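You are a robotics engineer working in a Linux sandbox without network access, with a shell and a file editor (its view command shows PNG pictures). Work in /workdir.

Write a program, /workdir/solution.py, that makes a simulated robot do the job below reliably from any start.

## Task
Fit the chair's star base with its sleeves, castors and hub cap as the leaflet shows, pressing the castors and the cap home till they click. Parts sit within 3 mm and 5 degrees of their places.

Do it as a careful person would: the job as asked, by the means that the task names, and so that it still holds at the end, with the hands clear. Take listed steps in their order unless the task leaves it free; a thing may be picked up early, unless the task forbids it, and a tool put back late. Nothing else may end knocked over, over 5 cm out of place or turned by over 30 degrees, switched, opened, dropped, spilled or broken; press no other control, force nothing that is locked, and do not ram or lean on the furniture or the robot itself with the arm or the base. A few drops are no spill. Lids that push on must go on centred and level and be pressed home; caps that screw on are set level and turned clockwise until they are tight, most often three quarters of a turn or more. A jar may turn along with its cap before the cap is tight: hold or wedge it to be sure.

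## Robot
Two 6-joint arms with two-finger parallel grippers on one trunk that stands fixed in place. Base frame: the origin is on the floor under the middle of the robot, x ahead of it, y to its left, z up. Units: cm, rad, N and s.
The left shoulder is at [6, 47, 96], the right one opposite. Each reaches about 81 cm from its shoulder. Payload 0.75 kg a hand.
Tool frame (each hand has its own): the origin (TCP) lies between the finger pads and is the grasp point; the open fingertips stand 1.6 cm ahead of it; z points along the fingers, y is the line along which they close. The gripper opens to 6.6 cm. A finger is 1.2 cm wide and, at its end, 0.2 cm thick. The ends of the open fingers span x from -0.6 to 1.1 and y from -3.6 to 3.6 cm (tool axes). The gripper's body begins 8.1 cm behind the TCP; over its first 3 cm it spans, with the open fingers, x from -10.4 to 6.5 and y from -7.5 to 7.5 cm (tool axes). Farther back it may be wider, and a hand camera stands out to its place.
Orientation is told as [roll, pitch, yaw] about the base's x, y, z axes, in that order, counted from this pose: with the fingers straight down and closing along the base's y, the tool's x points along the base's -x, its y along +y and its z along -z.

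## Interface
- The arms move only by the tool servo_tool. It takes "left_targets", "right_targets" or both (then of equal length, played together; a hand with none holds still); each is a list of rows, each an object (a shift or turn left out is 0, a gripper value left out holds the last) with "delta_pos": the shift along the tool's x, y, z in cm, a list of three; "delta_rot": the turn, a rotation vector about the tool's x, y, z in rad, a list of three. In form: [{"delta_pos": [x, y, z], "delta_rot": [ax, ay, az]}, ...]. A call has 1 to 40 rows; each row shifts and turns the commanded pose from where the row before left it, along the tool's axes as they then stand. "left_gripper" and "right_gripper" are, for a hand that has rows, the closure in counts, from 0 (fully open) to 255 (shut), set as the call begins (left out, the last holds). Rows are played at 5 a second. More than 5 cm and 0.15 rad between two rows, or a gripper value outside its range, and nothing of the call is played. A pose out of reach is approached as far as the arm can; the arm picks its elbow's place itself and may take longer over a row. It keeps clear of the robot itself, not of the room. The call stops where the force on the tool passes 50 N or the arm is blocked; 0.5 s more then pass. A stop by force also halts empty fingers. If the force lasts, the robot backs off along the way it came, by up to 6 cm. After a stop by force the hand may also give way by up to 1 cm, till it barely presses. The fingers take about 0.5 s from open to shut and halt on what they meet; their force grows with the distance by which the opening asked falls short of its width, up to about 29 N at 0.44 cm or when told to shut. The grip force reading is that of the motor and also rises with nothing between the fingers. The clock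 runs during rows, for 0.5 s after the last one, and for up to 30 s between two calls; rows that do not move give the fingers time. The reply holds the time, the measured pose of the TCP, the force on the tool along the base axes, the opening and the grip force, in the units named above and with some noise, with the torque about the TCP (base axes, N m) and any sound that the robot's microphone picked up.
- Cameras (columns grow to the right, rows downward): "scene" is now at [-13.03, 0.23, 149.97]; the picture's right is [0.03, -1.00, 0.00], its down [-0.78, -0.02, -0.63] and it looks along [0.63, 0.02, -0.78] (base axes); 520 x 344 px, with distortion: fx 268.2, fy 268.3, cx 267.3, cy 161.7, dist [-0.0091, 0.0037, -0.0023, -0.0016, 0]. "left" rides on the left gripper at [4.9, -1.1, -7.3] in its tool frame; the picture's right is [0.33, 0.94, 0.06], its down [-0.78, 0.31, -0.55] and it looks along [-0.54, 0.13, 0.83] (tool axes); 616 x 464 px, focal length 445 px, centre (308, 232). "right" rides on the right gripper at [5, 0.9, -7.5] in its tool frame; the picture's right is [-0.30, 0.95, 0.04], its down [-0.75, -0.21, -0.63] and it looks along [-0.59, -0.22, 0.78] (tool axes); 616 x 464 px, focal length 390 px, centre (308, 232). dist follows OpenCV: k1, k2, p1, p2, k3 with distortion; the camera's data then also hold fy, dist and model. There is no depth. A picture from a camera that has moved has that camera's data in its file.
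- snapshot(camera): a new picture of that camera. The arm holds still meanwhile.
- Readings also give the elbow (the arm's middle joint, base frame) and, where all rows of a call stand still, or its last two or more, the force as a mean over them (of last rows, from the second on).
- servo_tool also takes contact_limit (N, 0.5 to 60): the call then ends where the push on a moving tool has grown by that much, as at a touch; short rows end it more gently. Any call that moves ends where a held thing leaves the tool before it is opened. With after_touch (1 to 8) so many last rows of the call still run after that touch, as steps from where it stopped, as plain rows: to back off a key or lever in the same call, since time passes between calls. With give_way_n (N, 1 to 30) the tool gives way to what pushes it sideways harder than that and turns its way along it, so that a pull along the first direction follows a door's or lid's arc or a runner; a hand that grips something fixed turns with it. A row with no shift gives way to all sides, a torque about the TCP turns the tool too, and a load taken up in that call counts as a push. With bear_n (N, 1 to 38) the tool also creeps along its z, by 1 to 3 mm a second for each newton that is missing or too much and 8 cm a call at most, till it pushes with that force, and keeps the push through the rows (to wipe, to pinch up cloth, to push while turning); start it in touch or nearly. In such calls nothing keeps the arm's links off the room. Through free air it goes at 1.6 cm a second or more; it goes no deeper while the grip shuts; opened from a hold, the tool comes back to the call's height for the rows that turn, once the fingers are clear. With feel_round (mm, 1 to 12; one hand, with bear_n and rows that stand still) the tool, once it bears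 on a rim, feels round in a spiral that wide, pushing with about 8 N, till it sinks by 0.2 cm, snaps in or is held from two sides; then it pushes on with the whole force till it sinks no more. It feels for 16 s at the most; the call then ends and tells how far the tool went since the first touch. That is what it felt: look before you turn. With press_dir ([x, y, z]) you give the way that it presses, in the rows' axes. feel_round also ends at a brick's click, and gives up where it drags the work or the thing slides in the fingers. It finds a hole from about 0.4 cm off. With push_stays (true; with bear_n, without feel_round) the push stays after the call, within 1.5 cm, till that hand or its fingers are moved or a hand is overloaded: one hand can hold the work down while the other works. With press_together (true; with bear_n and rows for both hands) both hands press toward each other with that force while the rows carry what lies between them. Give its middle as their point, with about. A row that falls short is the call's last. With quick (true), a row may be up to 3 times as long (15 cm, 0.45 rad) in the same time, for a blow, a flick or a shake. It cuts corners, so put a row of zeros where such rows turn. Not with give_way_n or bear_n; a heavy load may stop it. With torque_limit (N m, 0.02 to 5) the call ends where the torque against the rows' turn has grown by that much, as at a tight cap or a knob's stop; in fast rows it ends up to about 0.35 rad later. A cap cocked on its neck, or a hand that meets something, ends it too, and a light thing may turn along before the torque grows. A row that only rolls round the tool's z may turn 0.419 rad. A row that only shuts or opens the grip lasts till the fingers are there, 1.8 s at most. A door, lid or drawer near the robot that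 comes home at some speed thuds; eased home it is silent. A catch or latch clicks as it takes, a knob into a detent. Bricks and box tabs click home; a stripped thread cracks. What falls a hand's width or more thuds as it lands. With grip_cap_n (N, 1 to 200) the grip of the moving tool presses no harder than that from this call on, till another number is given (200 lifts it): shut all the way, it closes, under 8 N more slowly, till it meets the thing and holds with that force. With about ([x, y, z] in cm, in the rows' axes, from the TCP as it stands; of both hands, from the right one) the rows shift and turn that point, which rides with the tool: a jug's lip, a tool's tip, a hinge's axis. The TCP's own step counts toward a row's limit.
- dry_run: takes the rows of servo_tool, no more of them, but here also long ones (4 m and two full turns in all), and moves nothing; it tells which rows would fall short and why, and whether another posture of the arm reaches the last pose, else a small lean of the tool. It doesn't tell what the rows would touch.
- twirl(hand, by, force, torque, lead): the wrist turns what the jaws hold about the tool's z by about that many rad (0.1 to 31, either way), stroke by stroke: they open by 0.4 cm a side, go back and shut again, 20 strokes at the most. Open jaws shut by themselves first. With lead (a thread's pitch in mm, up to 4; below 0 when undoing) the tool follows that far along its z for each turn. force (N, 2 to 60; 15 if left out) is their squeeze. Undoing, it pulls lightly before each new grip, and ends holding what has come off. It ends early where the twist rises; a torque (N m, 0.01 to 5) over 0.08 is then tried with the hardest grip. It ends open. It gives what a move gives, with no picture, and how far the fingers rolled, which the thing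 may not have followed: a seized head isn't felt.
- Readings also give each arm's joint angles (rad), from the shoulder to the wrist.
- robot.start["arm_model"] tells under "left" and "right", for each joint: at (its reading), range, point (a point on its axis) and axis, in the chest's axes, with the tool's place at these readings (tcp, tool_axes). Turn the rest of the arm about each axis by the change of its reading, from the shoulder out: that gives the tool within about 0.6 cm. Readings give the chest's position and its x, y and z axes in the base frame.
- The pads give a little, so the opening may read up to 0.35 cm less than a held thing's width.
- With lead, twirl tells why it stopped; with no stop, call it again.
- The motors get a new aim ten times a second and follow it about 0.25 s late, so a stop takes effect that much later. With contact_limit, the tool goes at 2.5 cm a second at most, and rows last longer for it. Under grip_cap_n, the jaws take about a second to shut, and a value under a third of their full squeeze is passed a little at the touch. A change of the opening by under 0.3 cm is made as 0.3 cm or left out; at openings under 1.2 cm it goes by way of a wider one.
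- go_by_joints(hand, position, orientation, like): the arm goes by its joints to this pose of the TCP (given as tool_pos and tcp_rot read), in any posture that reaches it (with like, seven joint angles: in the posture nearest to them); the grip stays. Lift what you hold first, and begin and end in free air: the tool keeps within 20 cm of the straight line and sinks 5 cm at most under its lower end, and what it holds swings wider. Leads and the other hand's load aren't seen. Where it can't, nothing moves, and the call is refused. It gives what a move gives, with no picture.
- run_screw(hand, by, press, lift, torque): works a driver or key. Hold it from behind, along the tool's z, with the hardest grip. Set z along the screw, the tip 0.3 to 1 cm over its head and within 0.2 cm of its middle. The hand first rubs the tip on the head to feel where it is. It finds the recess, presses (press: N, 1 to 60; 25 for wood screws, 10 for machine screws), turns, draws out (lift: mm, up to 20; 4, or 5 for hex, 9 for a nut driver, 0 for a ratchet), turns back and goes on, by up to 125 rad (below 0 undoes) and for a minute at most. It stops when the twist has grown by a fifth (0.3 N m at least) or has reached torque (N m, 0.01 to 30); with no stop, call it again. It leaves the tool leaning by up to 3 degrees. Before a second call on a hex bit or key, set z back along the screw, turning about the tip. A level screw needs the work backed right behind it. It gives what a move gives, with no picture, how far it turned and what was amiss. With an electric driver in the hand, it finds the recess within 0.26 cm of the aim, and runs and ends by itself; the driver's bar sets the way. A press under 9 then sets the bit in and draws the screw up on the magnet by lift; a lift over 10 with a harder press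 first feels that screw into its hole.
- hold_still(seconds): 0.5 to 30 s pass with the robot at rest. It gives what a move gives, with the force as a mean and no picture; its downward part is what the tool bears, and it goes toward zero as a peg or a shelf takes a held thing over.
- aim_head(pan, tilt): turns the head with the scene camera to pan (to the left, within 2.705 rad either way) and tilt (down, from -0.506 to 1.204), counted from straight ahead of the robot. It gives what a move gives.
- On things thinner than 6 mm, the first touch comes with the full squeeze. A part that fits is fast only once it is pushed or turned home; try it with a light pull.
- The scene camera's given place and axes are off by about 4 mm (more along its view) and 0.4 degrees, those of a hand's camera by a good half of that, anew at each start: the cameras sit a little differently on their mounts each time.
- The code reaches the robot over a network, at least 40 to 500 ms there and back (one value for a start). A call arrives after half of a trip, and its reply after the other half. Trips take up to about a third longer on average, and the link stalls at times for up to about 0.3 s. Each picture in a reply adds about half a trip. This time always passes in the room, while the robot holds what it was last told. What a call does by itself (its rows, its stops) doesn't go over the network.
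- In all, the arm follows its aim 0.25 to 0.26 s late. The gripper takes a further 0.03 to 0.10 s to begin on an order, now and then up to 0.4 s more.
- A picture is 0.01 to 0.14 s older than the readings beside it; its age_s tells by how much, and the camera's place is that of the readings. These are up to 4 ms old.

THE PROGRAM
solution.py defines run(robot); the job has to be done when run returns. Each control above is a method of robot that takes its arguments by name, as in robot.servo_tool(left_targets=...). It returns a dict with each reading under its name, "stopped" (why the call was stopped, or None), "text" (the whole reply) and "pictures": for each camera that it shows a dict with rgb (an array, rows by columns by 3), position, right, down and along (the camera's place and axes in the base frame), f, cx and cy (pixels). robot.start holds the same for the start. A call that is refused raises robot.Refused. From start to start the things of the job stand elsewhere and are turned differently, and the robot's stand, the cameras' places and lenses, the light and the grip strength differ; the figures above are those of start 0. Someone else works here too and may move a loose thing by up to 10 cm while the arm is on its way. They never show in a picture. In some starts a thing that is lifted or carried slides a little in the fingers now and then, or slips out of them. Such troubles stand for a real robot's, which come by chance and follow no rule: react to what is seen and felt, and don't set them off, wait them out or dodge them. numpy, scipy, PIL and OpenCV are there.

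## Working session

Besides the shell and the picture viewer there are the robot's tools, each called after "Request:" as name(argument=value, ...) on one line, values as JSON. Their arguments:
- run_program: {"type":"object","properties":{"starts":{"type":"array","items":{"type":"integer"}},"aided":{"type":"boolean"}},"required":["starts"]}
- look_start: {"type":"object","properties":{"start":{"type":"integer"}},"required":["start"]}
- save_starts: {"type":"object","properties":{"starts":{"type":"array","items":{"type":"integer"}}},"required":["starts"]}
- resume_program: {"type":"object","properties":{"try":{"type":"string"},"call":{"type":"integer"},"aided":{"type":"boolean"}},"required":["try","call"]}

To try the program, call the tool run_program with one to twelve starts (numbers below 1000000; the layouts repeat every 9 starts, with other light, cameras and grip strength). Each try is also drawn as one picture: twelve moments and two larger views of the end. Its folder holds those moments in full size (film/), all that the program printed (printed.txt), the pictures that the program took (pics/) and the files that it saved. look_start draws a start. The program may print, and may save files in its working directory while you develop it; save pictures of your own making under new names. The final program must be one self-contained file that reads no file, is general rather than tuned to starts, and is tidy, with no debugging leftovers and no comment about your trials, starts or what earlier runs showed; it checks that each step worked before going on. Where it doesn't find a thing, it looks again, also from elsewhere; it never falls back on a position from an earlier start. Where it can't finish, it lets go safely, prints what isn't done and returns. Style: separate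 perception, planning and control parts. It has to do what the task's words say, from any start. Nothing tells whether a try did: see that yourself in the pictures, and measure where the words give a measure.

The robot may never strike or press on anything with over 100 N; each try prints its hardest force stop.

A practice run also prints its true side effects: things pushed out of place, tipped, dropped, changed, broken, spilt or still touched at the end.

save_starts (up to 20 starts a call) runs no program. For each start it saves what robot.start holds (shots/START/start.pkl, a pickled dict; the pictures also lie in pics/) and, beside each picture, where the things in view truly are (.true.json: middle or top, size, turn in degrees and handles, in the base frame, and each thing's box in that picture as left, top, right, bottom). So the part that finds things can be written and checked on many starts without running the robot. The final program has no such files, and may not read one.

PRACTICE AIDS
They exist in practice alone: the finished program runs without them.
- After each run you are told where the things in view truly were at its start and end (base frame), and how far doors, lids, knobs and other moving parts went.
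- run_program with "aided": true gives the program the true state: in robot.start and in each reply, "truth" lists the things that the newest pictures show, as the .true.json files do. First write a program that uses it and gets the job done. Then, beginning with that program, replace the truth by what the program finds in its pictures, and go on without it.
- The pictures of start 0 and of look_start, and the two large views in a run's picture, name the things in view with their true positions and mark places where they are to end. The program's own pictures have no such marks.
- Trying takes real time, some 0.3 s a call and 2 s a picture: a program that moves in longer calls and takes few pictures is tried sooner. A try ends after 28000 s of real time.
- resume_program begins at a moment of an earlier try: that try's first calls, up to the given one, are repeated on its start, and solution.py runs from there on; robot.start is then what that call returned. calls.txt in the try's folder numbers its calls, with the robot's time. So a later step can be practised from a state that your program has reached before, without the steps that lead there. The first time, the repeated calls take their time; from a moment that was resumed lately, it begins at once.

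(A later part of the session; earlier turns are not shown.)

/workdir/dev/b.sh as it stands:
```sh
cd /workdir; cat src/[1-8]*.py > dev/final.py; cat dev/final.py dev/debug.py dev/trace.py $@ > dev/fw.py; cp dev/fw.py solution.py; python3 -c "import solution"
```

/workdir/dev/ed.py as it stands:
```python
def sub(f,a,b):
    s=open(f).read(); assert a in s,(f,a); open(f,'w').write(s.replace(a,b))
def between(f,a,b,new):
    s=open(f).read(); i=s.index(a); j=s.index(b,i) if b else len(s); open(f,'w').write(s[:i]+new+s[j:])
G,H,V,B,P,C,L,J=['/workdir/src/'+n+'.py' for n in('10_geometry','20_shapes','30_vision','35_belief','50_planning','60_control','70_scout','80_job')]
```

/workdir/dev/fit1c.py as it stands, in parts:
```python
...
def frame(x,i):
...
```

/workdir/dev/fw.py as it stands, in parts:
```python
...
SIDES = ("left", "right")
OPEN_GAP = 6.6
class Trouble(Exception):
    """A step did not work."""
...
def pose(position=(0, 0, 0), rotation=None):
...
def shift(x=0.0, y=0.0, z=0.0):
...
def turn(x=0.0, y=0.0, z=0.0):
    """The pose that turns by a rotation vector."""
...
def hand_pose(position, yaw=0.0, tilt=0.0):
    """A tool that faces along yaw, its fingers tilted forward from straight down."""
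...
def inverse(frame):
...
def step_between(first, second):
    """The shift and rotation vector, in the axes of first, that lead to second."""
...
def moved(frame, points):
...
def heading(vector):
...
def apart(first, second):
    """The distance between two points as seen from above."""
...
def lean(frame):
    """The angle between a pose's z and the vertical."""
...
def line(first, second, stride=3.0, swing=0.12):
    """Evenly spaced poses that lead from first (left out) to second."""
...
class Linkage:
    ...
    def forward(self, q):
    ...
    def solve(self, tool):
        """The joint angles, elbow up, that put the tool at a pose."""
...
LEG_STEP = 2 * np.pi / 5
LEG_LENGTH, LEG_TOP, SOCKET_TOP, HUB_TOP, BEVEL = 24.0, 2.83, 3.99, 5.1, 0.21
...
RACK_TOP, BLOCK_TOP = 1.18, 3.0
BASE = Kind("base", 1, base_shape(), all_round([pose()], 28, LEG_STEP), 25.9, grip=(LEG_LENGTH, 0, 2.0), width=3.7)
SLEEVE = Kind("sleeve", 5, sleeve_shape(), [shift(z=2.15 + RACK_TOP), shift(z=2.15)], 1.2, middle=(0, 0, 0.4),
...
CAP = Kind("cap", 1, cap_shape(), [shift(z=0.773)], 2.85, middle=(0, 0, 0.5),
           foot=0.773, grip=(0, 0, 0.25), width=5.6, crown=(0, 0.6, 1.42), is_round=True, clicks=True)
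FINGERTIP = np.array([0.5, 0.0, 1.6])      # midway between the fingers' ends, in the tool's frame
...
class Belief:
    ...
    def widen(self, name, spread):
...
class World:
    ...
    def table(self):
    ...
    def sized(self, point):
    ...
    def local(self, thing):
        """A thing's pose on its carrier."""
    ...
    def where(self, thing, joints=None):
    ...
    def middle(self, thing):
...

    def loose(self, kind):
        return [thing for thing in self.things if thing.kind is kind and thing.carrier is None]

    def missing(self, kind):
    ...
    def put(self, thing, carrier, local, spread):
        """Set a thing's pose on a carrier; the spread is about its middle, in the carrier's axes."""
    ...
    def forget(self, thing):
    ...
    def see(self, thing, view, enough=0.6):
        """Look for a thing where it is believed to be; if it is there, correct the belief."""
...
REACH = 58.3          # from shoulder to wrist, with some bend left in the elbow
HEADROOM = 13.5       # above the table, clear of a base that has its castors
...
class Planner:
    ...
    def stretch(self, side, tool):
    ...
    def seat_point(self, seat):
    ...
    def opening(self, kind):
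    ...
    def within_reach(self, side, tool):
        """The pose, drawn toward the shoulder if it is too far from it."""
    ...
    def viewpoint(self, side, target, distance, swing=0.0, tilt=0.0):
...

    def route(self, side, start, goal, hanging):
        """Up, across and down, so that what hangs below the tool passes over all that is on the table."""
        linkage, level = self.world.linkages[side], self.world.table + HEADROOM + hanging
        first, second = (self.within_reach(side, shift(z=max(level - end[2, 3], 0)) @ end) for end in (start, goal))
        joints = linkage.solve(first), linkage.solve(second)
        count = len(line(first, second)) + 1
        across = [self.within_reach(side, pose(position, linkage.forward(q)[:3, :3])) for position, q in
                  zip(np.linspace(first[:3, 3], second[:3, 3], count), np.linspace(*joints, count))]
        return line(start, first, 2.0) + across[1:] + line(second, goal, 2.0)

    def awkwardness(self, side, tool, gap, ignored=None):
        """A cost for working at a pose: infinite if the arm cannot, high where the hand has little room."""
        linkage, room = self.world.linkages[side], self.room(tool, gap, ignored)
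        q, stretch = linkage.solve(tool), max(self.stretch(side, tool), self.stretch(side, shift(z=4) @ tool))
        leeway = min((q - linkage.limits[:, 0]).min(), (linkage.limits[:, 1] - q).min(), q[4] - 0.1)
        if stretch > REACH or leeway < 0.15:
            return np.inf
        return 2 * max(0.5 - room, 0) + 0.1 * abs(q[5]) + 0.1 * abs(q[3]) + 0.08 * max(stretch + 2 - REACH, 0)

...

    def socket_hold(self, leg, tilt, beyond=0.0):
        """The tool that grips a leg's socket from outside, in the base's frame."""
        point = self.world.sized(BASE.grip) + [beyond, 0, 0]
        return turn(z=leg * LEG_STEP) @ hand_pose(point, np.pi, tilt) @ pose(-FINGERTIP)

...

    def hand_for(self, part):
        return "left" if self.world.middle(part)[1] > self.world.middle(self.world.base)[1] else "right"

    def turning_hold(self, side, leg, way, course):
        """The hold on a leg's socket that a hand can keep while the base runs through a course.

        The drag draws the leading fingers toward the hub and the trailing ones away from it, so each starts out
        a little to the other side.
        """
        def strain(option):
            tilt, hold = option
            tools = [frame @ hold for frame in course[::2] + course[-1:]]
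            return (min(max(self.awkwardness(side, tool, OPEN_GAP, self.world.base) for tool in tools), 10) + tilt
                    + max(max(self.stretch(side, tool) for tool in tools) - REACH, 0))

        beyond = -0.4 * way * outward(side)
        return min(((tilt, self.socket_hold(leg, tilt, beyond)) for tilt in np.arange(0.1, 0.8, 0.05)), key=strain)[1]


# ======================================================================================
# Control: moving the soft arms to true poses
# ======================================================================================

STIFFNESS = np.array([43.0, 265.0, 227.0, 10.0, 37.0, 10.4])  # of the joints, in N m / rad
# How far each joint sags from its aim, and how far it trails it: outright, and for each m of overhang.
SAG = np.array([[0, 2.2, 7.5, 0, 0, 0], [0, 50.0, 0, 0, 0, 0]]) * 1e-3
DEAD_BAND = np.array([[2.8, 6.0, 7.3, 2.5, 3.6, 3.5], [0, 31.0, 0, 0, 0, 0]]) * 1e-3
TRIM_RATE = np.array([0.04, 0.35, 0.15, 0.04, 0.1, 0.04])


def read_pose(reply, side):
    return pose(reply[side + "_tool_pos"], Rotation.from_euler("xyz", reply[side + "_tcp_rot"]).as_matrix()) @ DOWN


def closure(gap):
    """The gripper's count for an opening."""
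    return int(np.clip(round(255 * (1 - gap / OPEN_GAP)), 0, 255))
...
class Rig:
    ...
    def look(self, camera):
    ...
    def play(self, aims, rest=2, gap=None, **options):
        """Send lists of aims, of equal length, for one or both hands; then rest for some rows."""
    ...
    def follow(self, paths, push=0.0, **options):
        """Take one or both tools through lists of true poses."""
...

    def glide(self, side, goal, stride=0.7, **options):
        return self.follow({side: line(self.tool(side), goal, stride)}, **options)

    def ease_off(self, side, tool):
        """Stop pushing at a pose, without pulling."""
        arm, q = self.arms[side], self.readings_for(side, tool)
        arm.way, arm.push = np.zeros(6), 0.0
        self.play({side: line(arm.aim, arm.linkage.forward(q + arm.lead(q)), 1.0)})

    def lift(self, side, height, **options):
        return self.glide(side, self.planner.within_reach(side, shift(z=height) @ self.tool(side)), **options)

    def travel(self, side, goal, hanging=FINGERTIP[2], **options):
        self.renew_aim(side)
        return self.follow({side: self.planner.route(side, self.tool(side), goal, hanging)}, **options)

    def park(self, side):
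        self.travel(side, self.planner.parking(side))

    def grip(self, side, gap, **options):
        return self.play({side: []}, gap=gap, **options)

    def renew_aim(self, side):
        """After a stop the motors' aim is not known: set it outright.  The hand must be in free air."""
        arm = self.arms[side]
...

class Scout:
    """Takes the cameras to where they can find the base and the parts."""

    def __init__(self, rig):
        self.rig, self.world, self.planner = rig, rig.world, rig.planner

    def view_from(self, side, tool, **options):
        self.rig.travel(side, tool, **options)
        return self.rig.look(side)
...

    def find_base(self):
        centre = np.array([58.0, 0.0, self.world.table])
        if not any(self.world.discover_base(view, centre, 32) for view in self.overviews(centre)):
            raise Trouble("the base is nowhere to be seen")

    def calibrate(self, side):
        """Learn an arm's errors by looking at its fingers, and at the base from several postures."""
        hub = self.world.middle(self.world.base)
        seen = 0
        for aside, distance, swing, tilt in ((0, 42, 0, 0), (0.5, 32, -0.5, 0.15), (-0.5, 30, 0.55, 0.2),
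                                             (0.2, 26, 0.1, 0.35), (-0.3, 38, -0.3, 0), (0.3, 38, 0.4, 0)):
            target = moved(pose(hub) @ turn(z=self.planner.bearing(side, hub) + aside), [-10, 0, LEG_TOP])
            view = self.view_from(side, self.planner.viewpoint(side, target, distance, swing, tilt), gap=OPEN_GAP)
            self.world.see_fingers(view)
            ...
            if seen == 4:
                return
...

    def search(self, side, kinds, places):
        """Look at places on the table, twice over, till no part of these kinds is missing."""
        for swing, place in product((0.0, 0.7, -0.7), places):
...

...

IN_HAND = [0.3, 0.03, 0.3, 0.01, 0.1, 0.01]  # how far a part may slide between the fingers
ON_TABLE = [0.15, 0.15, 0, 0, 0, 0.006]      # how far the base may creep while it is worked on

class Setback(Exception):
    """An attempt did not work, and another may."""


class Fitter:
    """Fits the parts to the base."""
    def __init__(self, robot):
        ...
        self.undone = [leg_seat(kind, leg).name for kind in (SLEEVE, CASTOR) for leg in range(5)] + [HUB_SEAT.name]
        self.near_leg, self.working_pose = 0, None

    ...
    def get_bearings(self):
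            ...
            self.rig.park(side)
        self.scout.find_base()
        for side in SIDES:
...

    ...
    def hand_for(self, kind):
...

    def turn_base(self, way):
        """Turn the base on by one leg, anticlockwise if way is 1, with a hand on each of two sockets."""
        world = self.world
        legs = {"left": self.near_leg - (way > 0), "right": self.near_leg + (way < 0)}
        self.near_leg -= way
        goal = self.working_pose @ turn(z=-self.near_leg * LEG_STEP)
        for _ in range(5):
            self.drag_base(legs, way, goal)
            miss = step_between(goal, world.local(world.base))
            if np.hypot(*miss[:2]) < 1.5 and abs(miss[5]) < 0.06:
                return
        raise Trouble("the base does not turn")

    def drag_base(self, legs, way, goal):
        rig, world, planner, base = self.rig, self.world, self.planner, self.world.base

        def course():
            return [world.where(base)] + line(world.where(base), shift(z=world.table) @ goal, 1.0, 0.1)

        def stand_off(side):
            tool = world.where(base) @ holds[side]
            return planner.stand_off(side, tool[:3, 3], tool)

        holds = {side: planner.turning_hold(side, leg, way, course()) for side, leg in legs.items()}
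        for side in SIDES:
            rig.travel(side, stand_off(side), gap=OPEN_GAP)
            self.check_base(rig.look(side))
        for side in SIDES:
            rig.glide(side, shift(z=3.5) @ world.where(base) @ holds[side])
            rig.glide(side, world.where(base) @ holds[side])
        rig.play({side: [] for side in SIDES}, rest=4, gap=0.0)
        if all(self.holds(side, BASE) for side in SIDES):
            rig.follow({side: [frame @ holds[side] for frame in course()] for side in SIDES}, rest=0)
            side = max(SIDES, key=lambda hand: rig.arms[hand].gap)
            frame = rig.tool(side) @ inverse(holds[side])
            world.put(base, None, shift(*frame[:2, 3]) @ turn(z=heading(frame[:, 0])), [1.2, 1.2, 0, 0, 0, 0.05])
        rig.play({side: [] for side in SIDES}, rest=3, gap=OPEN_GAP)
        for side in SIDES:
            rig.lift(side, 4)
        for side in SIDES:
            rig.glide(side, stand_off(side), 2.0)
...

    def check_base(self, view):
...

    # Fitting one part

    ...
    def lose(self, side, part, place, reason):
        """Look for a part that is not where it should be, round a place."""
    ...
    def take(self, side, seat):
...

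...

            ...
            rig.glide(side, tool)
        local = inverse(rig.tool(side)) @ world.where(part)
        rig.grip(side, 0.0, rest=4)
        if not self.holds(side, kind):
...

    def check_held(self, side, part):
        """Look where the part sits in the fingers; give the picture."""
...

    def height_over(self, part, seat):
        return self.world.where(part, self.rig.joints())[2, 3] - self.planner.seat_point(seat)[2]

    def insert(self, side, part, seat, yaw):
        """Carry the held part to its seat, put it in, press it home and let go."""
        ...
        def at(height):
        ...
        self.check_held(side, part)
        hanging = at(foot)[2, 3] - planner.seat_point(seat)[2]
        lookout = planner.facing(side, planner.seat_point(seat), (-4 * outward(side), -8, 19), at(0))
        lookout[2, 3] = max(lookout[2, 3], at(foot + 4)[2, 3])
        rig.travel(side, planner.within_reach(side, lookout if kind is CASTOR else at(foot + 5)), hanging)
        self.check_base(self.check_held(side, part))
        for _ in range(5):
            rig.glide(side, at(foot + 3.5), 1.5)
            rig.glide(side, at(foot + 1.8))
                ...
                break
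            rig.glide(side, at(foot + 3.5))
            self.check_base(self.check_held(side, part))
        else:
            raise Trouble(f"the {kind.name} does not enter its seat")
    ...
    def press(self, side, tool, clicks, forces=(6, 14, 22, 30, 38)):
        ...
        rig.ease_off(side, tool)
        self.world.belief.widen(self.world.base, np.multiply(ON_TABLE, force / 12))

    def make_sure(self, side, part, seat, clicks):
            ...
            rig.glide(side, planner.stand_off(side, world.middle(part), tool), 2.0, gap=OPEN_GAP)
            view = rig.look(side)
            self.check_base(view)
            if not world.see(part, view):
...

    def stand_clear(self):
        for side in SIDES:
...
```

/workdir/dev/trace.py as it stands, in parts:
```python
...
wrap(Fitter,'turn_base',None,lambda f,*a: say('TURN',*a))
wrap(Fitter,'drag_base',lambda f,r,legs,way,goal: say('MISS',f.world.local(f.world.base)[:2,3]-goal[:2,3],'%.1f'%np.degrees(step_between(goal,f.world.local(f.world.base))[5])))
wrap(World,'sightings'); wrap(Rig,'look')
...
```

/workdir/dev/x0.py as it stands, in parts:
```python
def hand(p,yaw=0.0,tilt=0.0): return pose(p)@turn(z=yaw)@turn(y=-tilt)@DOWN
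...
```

```bash
cd /workdir && cat > tmp/e.py <<'EOF'
import sys; sys.path.insert(0,'dev')
from ed import *
sub(H,"25.9, grip=(LEG_LENGTH, 0, 2.0), width=3.7)","25.9, grip=(21.2, 0, 1.3), width=3.0)")
between(P,"    def route(","    def awkwardness(",'''    def route(self, side, start, goal):
        """Up, across and down, so that the fingers and what they hold pass over all that is on the table."""
        world, linkage = self.world, self.world.linkages[side]
        ends = [FINGERTIP] + [moved(world.local(part), [0, 0, -part.kind.foot]) for part in world.carried(side)]
        level = world.table + HEADROOM + np.linalg.norm(ends, axis=1).max()
        first, second = (self.within_reach(side, shift(z=max(level - end[2, 3], 0)) @ end) for end in (start, goal))
        joints = linkage.solve(first), linkage.solve(second)
        count = len(line(first, second)) + 1
        across = [self.within_reach(side, pose(position, linkage.forward(q)[:3, :3])) for position, q in
                  zip(np.linspace(first[:3, 3], second[:3, 3], count), np.linspace(*joints, count))]
        return line(start, first, 2.0) + across[1:] + line(second, goal, 2.0)

''')
between(P,"    def socket_hold(",None,'''    def hand_for(self, part):
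        return "left" if self.world.middle(part)[1] > self.world.middle(self.world.base)[1] else "right"

    def leg_hold(self, leg, tilt):
        """The tool that grips a leg just behind its socket, in the base's frame."""
        return turn(z=leg * LEG_STEP) @ hand_pose(self.world.sized(BASE.grip), np.pi, tilt) @ pose(-FINGERTIP)

    def working_pose(self):
        """Where on the table the base, its first leg toward the robot, is easiest to reach; close to where it lies."""
        world, hub = self.world, self.world.middle(self.world.base)
        others = [world.middle(thing) for thing in world.carried(None) if thing is not world.base]
        room = min([BASE.radius * world.size + 7.5] + [apart(hub, other) for other in others])
        holds = [("left", -1), ("left", 0), ("right", 0), ("right", 1)]
        shoulders = [world.linkages[self.hand_for(cap)].shoulder for cap in world.loose(CAP)]

        def strain(frame):
            stretches = [self.stretch(side, frame @ self.leg_hold(leg, 0.45)) for side, leg in holds]
            stretches += [apart(frame[:3, 3], shoulder) - 10 for shoulder in shoulders]
            return np.logaddexp.reduce(stretches + [52]) + 0.2 * apart(frame[:3, 3], hub) + abs(frame[1, 0])

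        places = [hub + [x, y, 0] for x, y in product(range(-4, 1), range(-9, 10))]
        frames = [pose(place) @ turn(z=np.pi + bias) for place in places for bias in np.linspace(-0.3, 0.3, 13)
                  if all(apart(place, other) >= room for other in others)]
        return shift(z=-world.table) @ min(frames, key=strain)

    def turning_hold(self, side, leg, course):
        """The hold on a leg that a hand can keep while the base runs through a course."""
        def strain(tilt):
            tools = [frame @ self.leg_hold(leg, tilt) for frame in course[::2] + course[-1:]]
            return (min(max(self.awkwardness(side, tool, OPEN_GAP, self.world.base) for tool in tools), 10) + tilt
                    + max(max(self.stretch(side, tool) for tool in tools) - REACH, 0))

        return self.leg_hold(leg, min(np.arange(0.1, 0.8, 0.05), key=strain))


''')
sub(B,'''    def loose(self, kind):
        return [thing for thing in self.things if thing.kind is kind and thing.carrier is None]
''','''    def carried(self, carrier):
        return [thing for thing in self.things if thing.carrier == carrier]

    def loose(self, kind):
        return [thing for thing in self.carried(None) if thing.kind is kind]
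''')
between(C,"    def glide(","    def ease_off(",'''    def glide(self, side, goal, stride=0.7, **options):
        if not self.arms[side].aim_known:
            self.lift(side, 2)
        self.follow({side: line(self.tool(side), goal, stride)}, **options)

''')
between(C,"    def lift(","    def park(",'''    def lift(self, side, height, **options):
        tool = self.tool(side)
        self.follow({side: line(tool, self.planner.within_reach(side, shift(z=height) @ tool), 0.7)}, **options)
        self.renew_aim(side)

    def travel(self, side, goal, **options):
        self.renew_aim(side)
        for _ in range(2):
            self.follow({side: self.planner.route(side, self.tool(side), goal)}, **options)
            if self.arms[side].aim_known:
                return
            self.lift(side, 3)
        raise Trouble(f"the {side} arm's way is blocked")

''')
sub(L,'''    def find_base(self):
        centre''','''    def find_base(self):
        for side in SIDES:
            self.rig.park(side)
        centre''')
sub(L,'''    def calibrate(self, side):''','''    def check_base(self, side):
        """Look where the base lies, and give the picture.  If it has gone, find it and follow it with the hand."""
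        world, base = self.world, self.world.base
        stance = inverse(world.where(base)) @ self.rig.tool(side)
        for height in (None, 0, 6):
            if height is not None:
                self.find_base()
                self.rig.travel(side, self.planner.within_reach(side, shift(z=height) @ world.where(base) @ stance))
            view = self.rig.look(side)
            world.belief.widen(base, ON_TABLE)
            if world.see(base, view):
                return view
        raise Trouble(f"the {side} camera does not find the base")

    def calibrate(self, side):''')
EOF
python3 tmp/e.py; grep -h WORKING runs/014_*/printed.txt | cut -c1-130; grep -h -E "MISS|TURN|HOLD" runs/014_start10[17]/printed.txt | head -50; grep -h "see .* hand" runs/014_*/printed.txt | awk '{print $4,$7,$8,$9}' | sort -k1,1 -k3,3n | awk '{c[$1]++; if(c[$1]<=6) print}'
```

```text
[33 83s] WORKING [52.24  0.82 73.64] 180.0 hub [55.24  0.82 73.64] size 1.026381398958211 [('base', [55.2, 0.8, 73.6]), ('sleeve',
[33 74s] WORKING [53.53  8.35 74.97] -168.54084409738354 hub [54.53  8.35 74.97] size 0.9896727890689648 [('base', [54.5, 8.4, 75.
[31 70s] WORKING [52.9   1.26 73.39] 180.0 hub [55.9   1.26 73.39] size 0.9616760229907736 [('base', [55.9, 1.3, 73.4]), ('sleeve'
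[31 67s] WORKING [50.66 -0.17 73.7 ] 180.0 hub [53.66 -3.17 73.7 ] size 0.9757761004535492 [('base', [53.7, -3.2, 73.7]), ('sleeve
[31 79s] WORKING [49.9  -0.19 73.76] 180.0 hub [51.9  -4.19 73.76] size 1.0141000536805893 [('base', [51.9, -4.2, 73.8]), ('sleeve
[31 84s] WORKING [52.07  0.79 73.59] 180.0 hub [55.07 -2.21 73.59] size 1.0330197064942233 [('base', [55.1, -2.2, 73.6]), ('sleeve
[33 78s] WORKING [58.88  9.43 73.54] -168.54084409738354 hub [61.88 11.43 73.54] size 0.9963602652764207 [('base', [61.9, 11.4, 73
[31 71s] WORKING [52.86  9.28 73.2 ] -165.67605512172943 hub [55.86 12.28 73.2 ] size 1.0136872294790527 [('base', [55.9, 12.3, 73
[33 75s] WORKING [61.01 13.56 73.86] -168.54084409738354 hub [63.01 17.56 73.86] size 0.9932533797573664 [('base', [63.0, 17.6, 73
[55 109s] TURN -1
[55 109s] HOLD left tilt 6
[55 109s] HOLD right tilt 6
[95 187s] TURN -1
[95 187s] HOLD left tilt 11
[95 187s] HOLD right tilt 6
[135 266s] TURN -1
[135 266s] HOLD left tilt 11
[135 266s] HOLD right tilt 6
[223 424s] TURN 1
[223 424s] HOLD left tilt 9
[223 424s] HOLD right tilt 20
[266 506s] TURN 1
[266 506s] HOLD left tilt 9
[266 506s] HOLD right tilt 20
[307 587s] TURN 1
[307 587s] HOLD left tilt 9
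[307 587s] HOLD right tilt 23
[55 107s] TURN -1
[55 107s] HOLD left tilt 6
[55 107s] HOLD right tilt 6
[95 186s] TURN -1
[95 186s] HOLD left tilt 6
[95 186s] HOLD right tilt 6
[135 266s] TURN -1
[135 266s] HOLD left tilt 6
[135 266s] HOLD right tilt 6
[225 432s] TURN 1
[225 432s] HOLD left tilt 6
[225 432s] HOLD right tilt 6
[270 519s] TURN 1
[270 519s] HOLD left tilt 6
[270 519s] HOLD right tilt 6
[315 606s] TURN 1
[315 606s] HOLD left tilt 11
[315 606s] HOLD right tilt 9
cap ok 0.96 300
cap ok 0.97 298
cap ok 0.97 301
cap ok 0.98 301
cap ok 0.99 299
cap ok 0.99 302
castor ok 0.63 276
castor ok 0.65 301
castor ok 0.67 299
castor ok 0.7 300
castor ok 0.71 301
castor ok 0.72 287
sleeve NO 0.51 198
sleeve ok 0.68 205
sleeve ok 0.7 192
sleeve ok 0.72 176
sleeve ok 0.74 190
sleeve ok 0.75 179
```

```bash
cd /workdir && cat > tmp/e.py <<'EOF'
import sys; sys.path.insert(0,'dev')
from ed import *
sub(C,'''        if not self.arms[side].aim_known:
            self.lift(side, 2)
        self.follow(''','''        """Go straight to a pose, or from far away by way of the air above it."""
        if not self.arms[side].aim_known:
            self.lift(side, 2)
        if apart(self.tool(side)[:, 3], goal[:, 3]) > 16:
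            self.travel(side, self.planner.within_reach(side, shift(z=2) @ goal))
        self.follow(''')
sub(L,'''class Scout:''','''IN_HAND = np.array([0.3, 0.03, 0.3, 0.01, 0.1, 0.01])  # how far a part may slide between the fingers
ON_TABLE = np.array([0.15, 0.15, 0, 0, 0, 0.006])      # how far the base may creep while it is worked on


class Scout:''')
sub(L,'''    def calibrate(self, side):''','''    def inspect(self, side, part):
        """Whether a part is on the base, as seen from here or else from two other sides."""
        for swing in (None, 0.6, -0.6):
            if swing is not None:
                self.rig.travel(side, self.planner.viewpoint(side, self.world.middle(part), 25, swing))
            if self.world.see(part, self.check_base(side)):
                return True
        return False

    def calibrate(self, side):''')
sub(L,"Look at places on the table, twice over, till","Look at places on the table, from up to three sides, till")
between(J,"IN_HAND = ","class Setback","")
sub(J,'''        for side in SIDES:
            self.rig.park(side)
        self.scout.find_base()''','''        self.scout.find_base()''')
sub(J,"self.near_leg, self.working_pose = 0, None","self.near_leg, self.working_pose, self.origins = 0, None, {}")
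between(J,"    def turn_base(","    # Fitting one part",'''    def turn_base(self, way):
        """Turn the base on by one leg, anticlockwise if way is 1, with a hand on each of two legs."""
        world = self.world
        legs = {"left": self.near_leg - (way > 0), "right": self.near_leg + (way < 0)}
        self.near_leg -= way
        goal = self.working_pose @ turn(z=-self.near_leg * LEG_STEP)
        for _ in range(5):
            self.drag_base(legs, goal)
            miss = step_between(goal, world.local(world.base))
            if np.hypot(*miss[:2]) < 3.5 and abs(miss[5]) < 0.16:
                return
        raise Trouble("the base does not turn")

    def drag_base(self, legs, goal):
        rig, world, planner, base = self.rig, self.world, self.planner, self.world.base

        def course():
            return [world.where(base)] + line(world.where(base), shift(z=world.table) @ goal, 1.0, 0.1)

        def stand_off(side):
            tool = world.where(base) @ holds[side]
            return planner.stand_off(side, tool[:3, 3], tool)

        holds = {side: planner.turning_hold(side, leg, course()) for side, leg in legs.items()}
        for side in SIDES:
            rig.travel(side, stand_off(side), gap=OPEN_GAP)
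            self.scout.check_base(side)
        for side in SIDES:
            rig.glide(side, shift(z=3.5) @ world.where(base) @ holds[side])
            rig.glide(side, world.where(base) @ holds[side])
        rig.play({side: [] for side in SIDES}, rest=4, gap=0.0)
        if all(self.holds(side, BASE) for side in SIDES):
            rig.follow({side: [frame @ holds[side] for frame in course()] for side in SIDES}, rest=0)
            frame = np.mean([rig.tool(side) @ inverse(holds[side]) for side in SIDES], axis=0)
            world.put(base, None, shift(*frame[:2, 3]) @ turn(z=heading(frame[:, 0])), [1.5, 1.5, 0, 0, 0, 0.07])
        rig.play({side: [] for side in SIDES}, rest=3, gap=OPEN_GAP)
        for side in SIDES:
            rig.lift(side, 4.5)
        for side in SIDES:
            rig.glide(side, stand_off(side), 2.0)
            self.scout.check_base(side)

''')
sub(J,'''        local = inverse(rig.tool(side)) @ world.where(part)
        rig.grip''','''        self.origins[part] = world.where(part)
        local = inverse(rig.tool(side)) @ world.where(part)
        rig.grip''')
between(J,"    def check_held(","    def height_over(",'''    def check_held(self, side, part, view=None):
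        """See where the part sits in the fingers; give the picture."""
        if not self.holds(side, part.kind):
            raise self.lose(side, part, self.rig.tool(side)[:3, 3], "the part slipped out of the fingers")
        view = view or self.rig.look(side)
        for doubt in (IN_HAND, 3 * IN_HAND):
            self.world.belief.widen(part, doubt)
            if self.world.see(part, view, 0.55):
                break
        return view

''')
sub(J,"        hanging = at(foot)[2, 3] - planner.seat_point(seat)[2]\n","")
sub(J,''' else at(foot + 5)), hanging)
        self.check_base(self.check_held(side, part))
        for _ in range(5):
''',''' else at(foot + 5)))
        for _ in range(5):
            self.check_held(side, part, self.scout.check_base(side))
''')
sub(J,'''            rig.glide(side, at(foot + 3.5))
            self.check_base(self.check_held(side, part))
''','''            rig.glide(side, at(foot + 3.5))
''')
sub(J,"np.multiply(ON_TABLE, force / 12)","ON_TABLE * force / 12")
between(J,"            view = rig.look(side)\n            self.check_base(view)","            crown = ",'''            clicked = kind.clicks and rig.clicks > clicks
            if not self.scout.inspect(side, part) and not clicked:
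                raise self.lose(side, part, planner.seat_point(seat), "the part is not in its seat")
            local = world.local(part)
            misfit = max(np.linalg.norm(local[:3, 3] - home[:3, 3]) / 0.22, lean(local) / 0.07)
            if clicked == kind.clicks and misfit < 1 + clicked:
                return
''')
between(J,"    def stand_clear(",None,'''    def put_back(self, side, part):
        """Return a held part to where it was taken."""
        tool = self.origins[part] @ inverse(self.world.local(part))
        self.rig.lift(side, 3)
        self.rig.travel(side, self.planner.within_reach(side, shift(z=4) @ tool))
        self.rig.glide(side, shift(z=0.2) @ tool, 0.3)
        self.rig.grip(side, self.planner.opening(part.kind), rest=3)
        self.world.forget(part)

    def stand_clear(self):
        for side in SIDES:
            for part in self.world.carried(side):
                self.put_back(side, part)
            self.rig.lift(side, 3)
        for side in SIDES:
            self.rig.park(side)


def run(robot):
    fitter = Fitter(robot)
    for stage in (fitter.assemble, fitter.stand_clear):
        try:
            stage()
        except Trouble as trouble:
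            print(f"Stopped: {trouble}.")
    print("Not done: " + ", ".join(fitter.undone) if fitter.undone else "All parts are fitted.")
''')
sub('dev/trace.py','lambda f,r,legs,way,goal','lambda f,r,legs,goal')
EOF
python3 tmp/e.py && bash dev/b.sh
```

```text
(no output)
```

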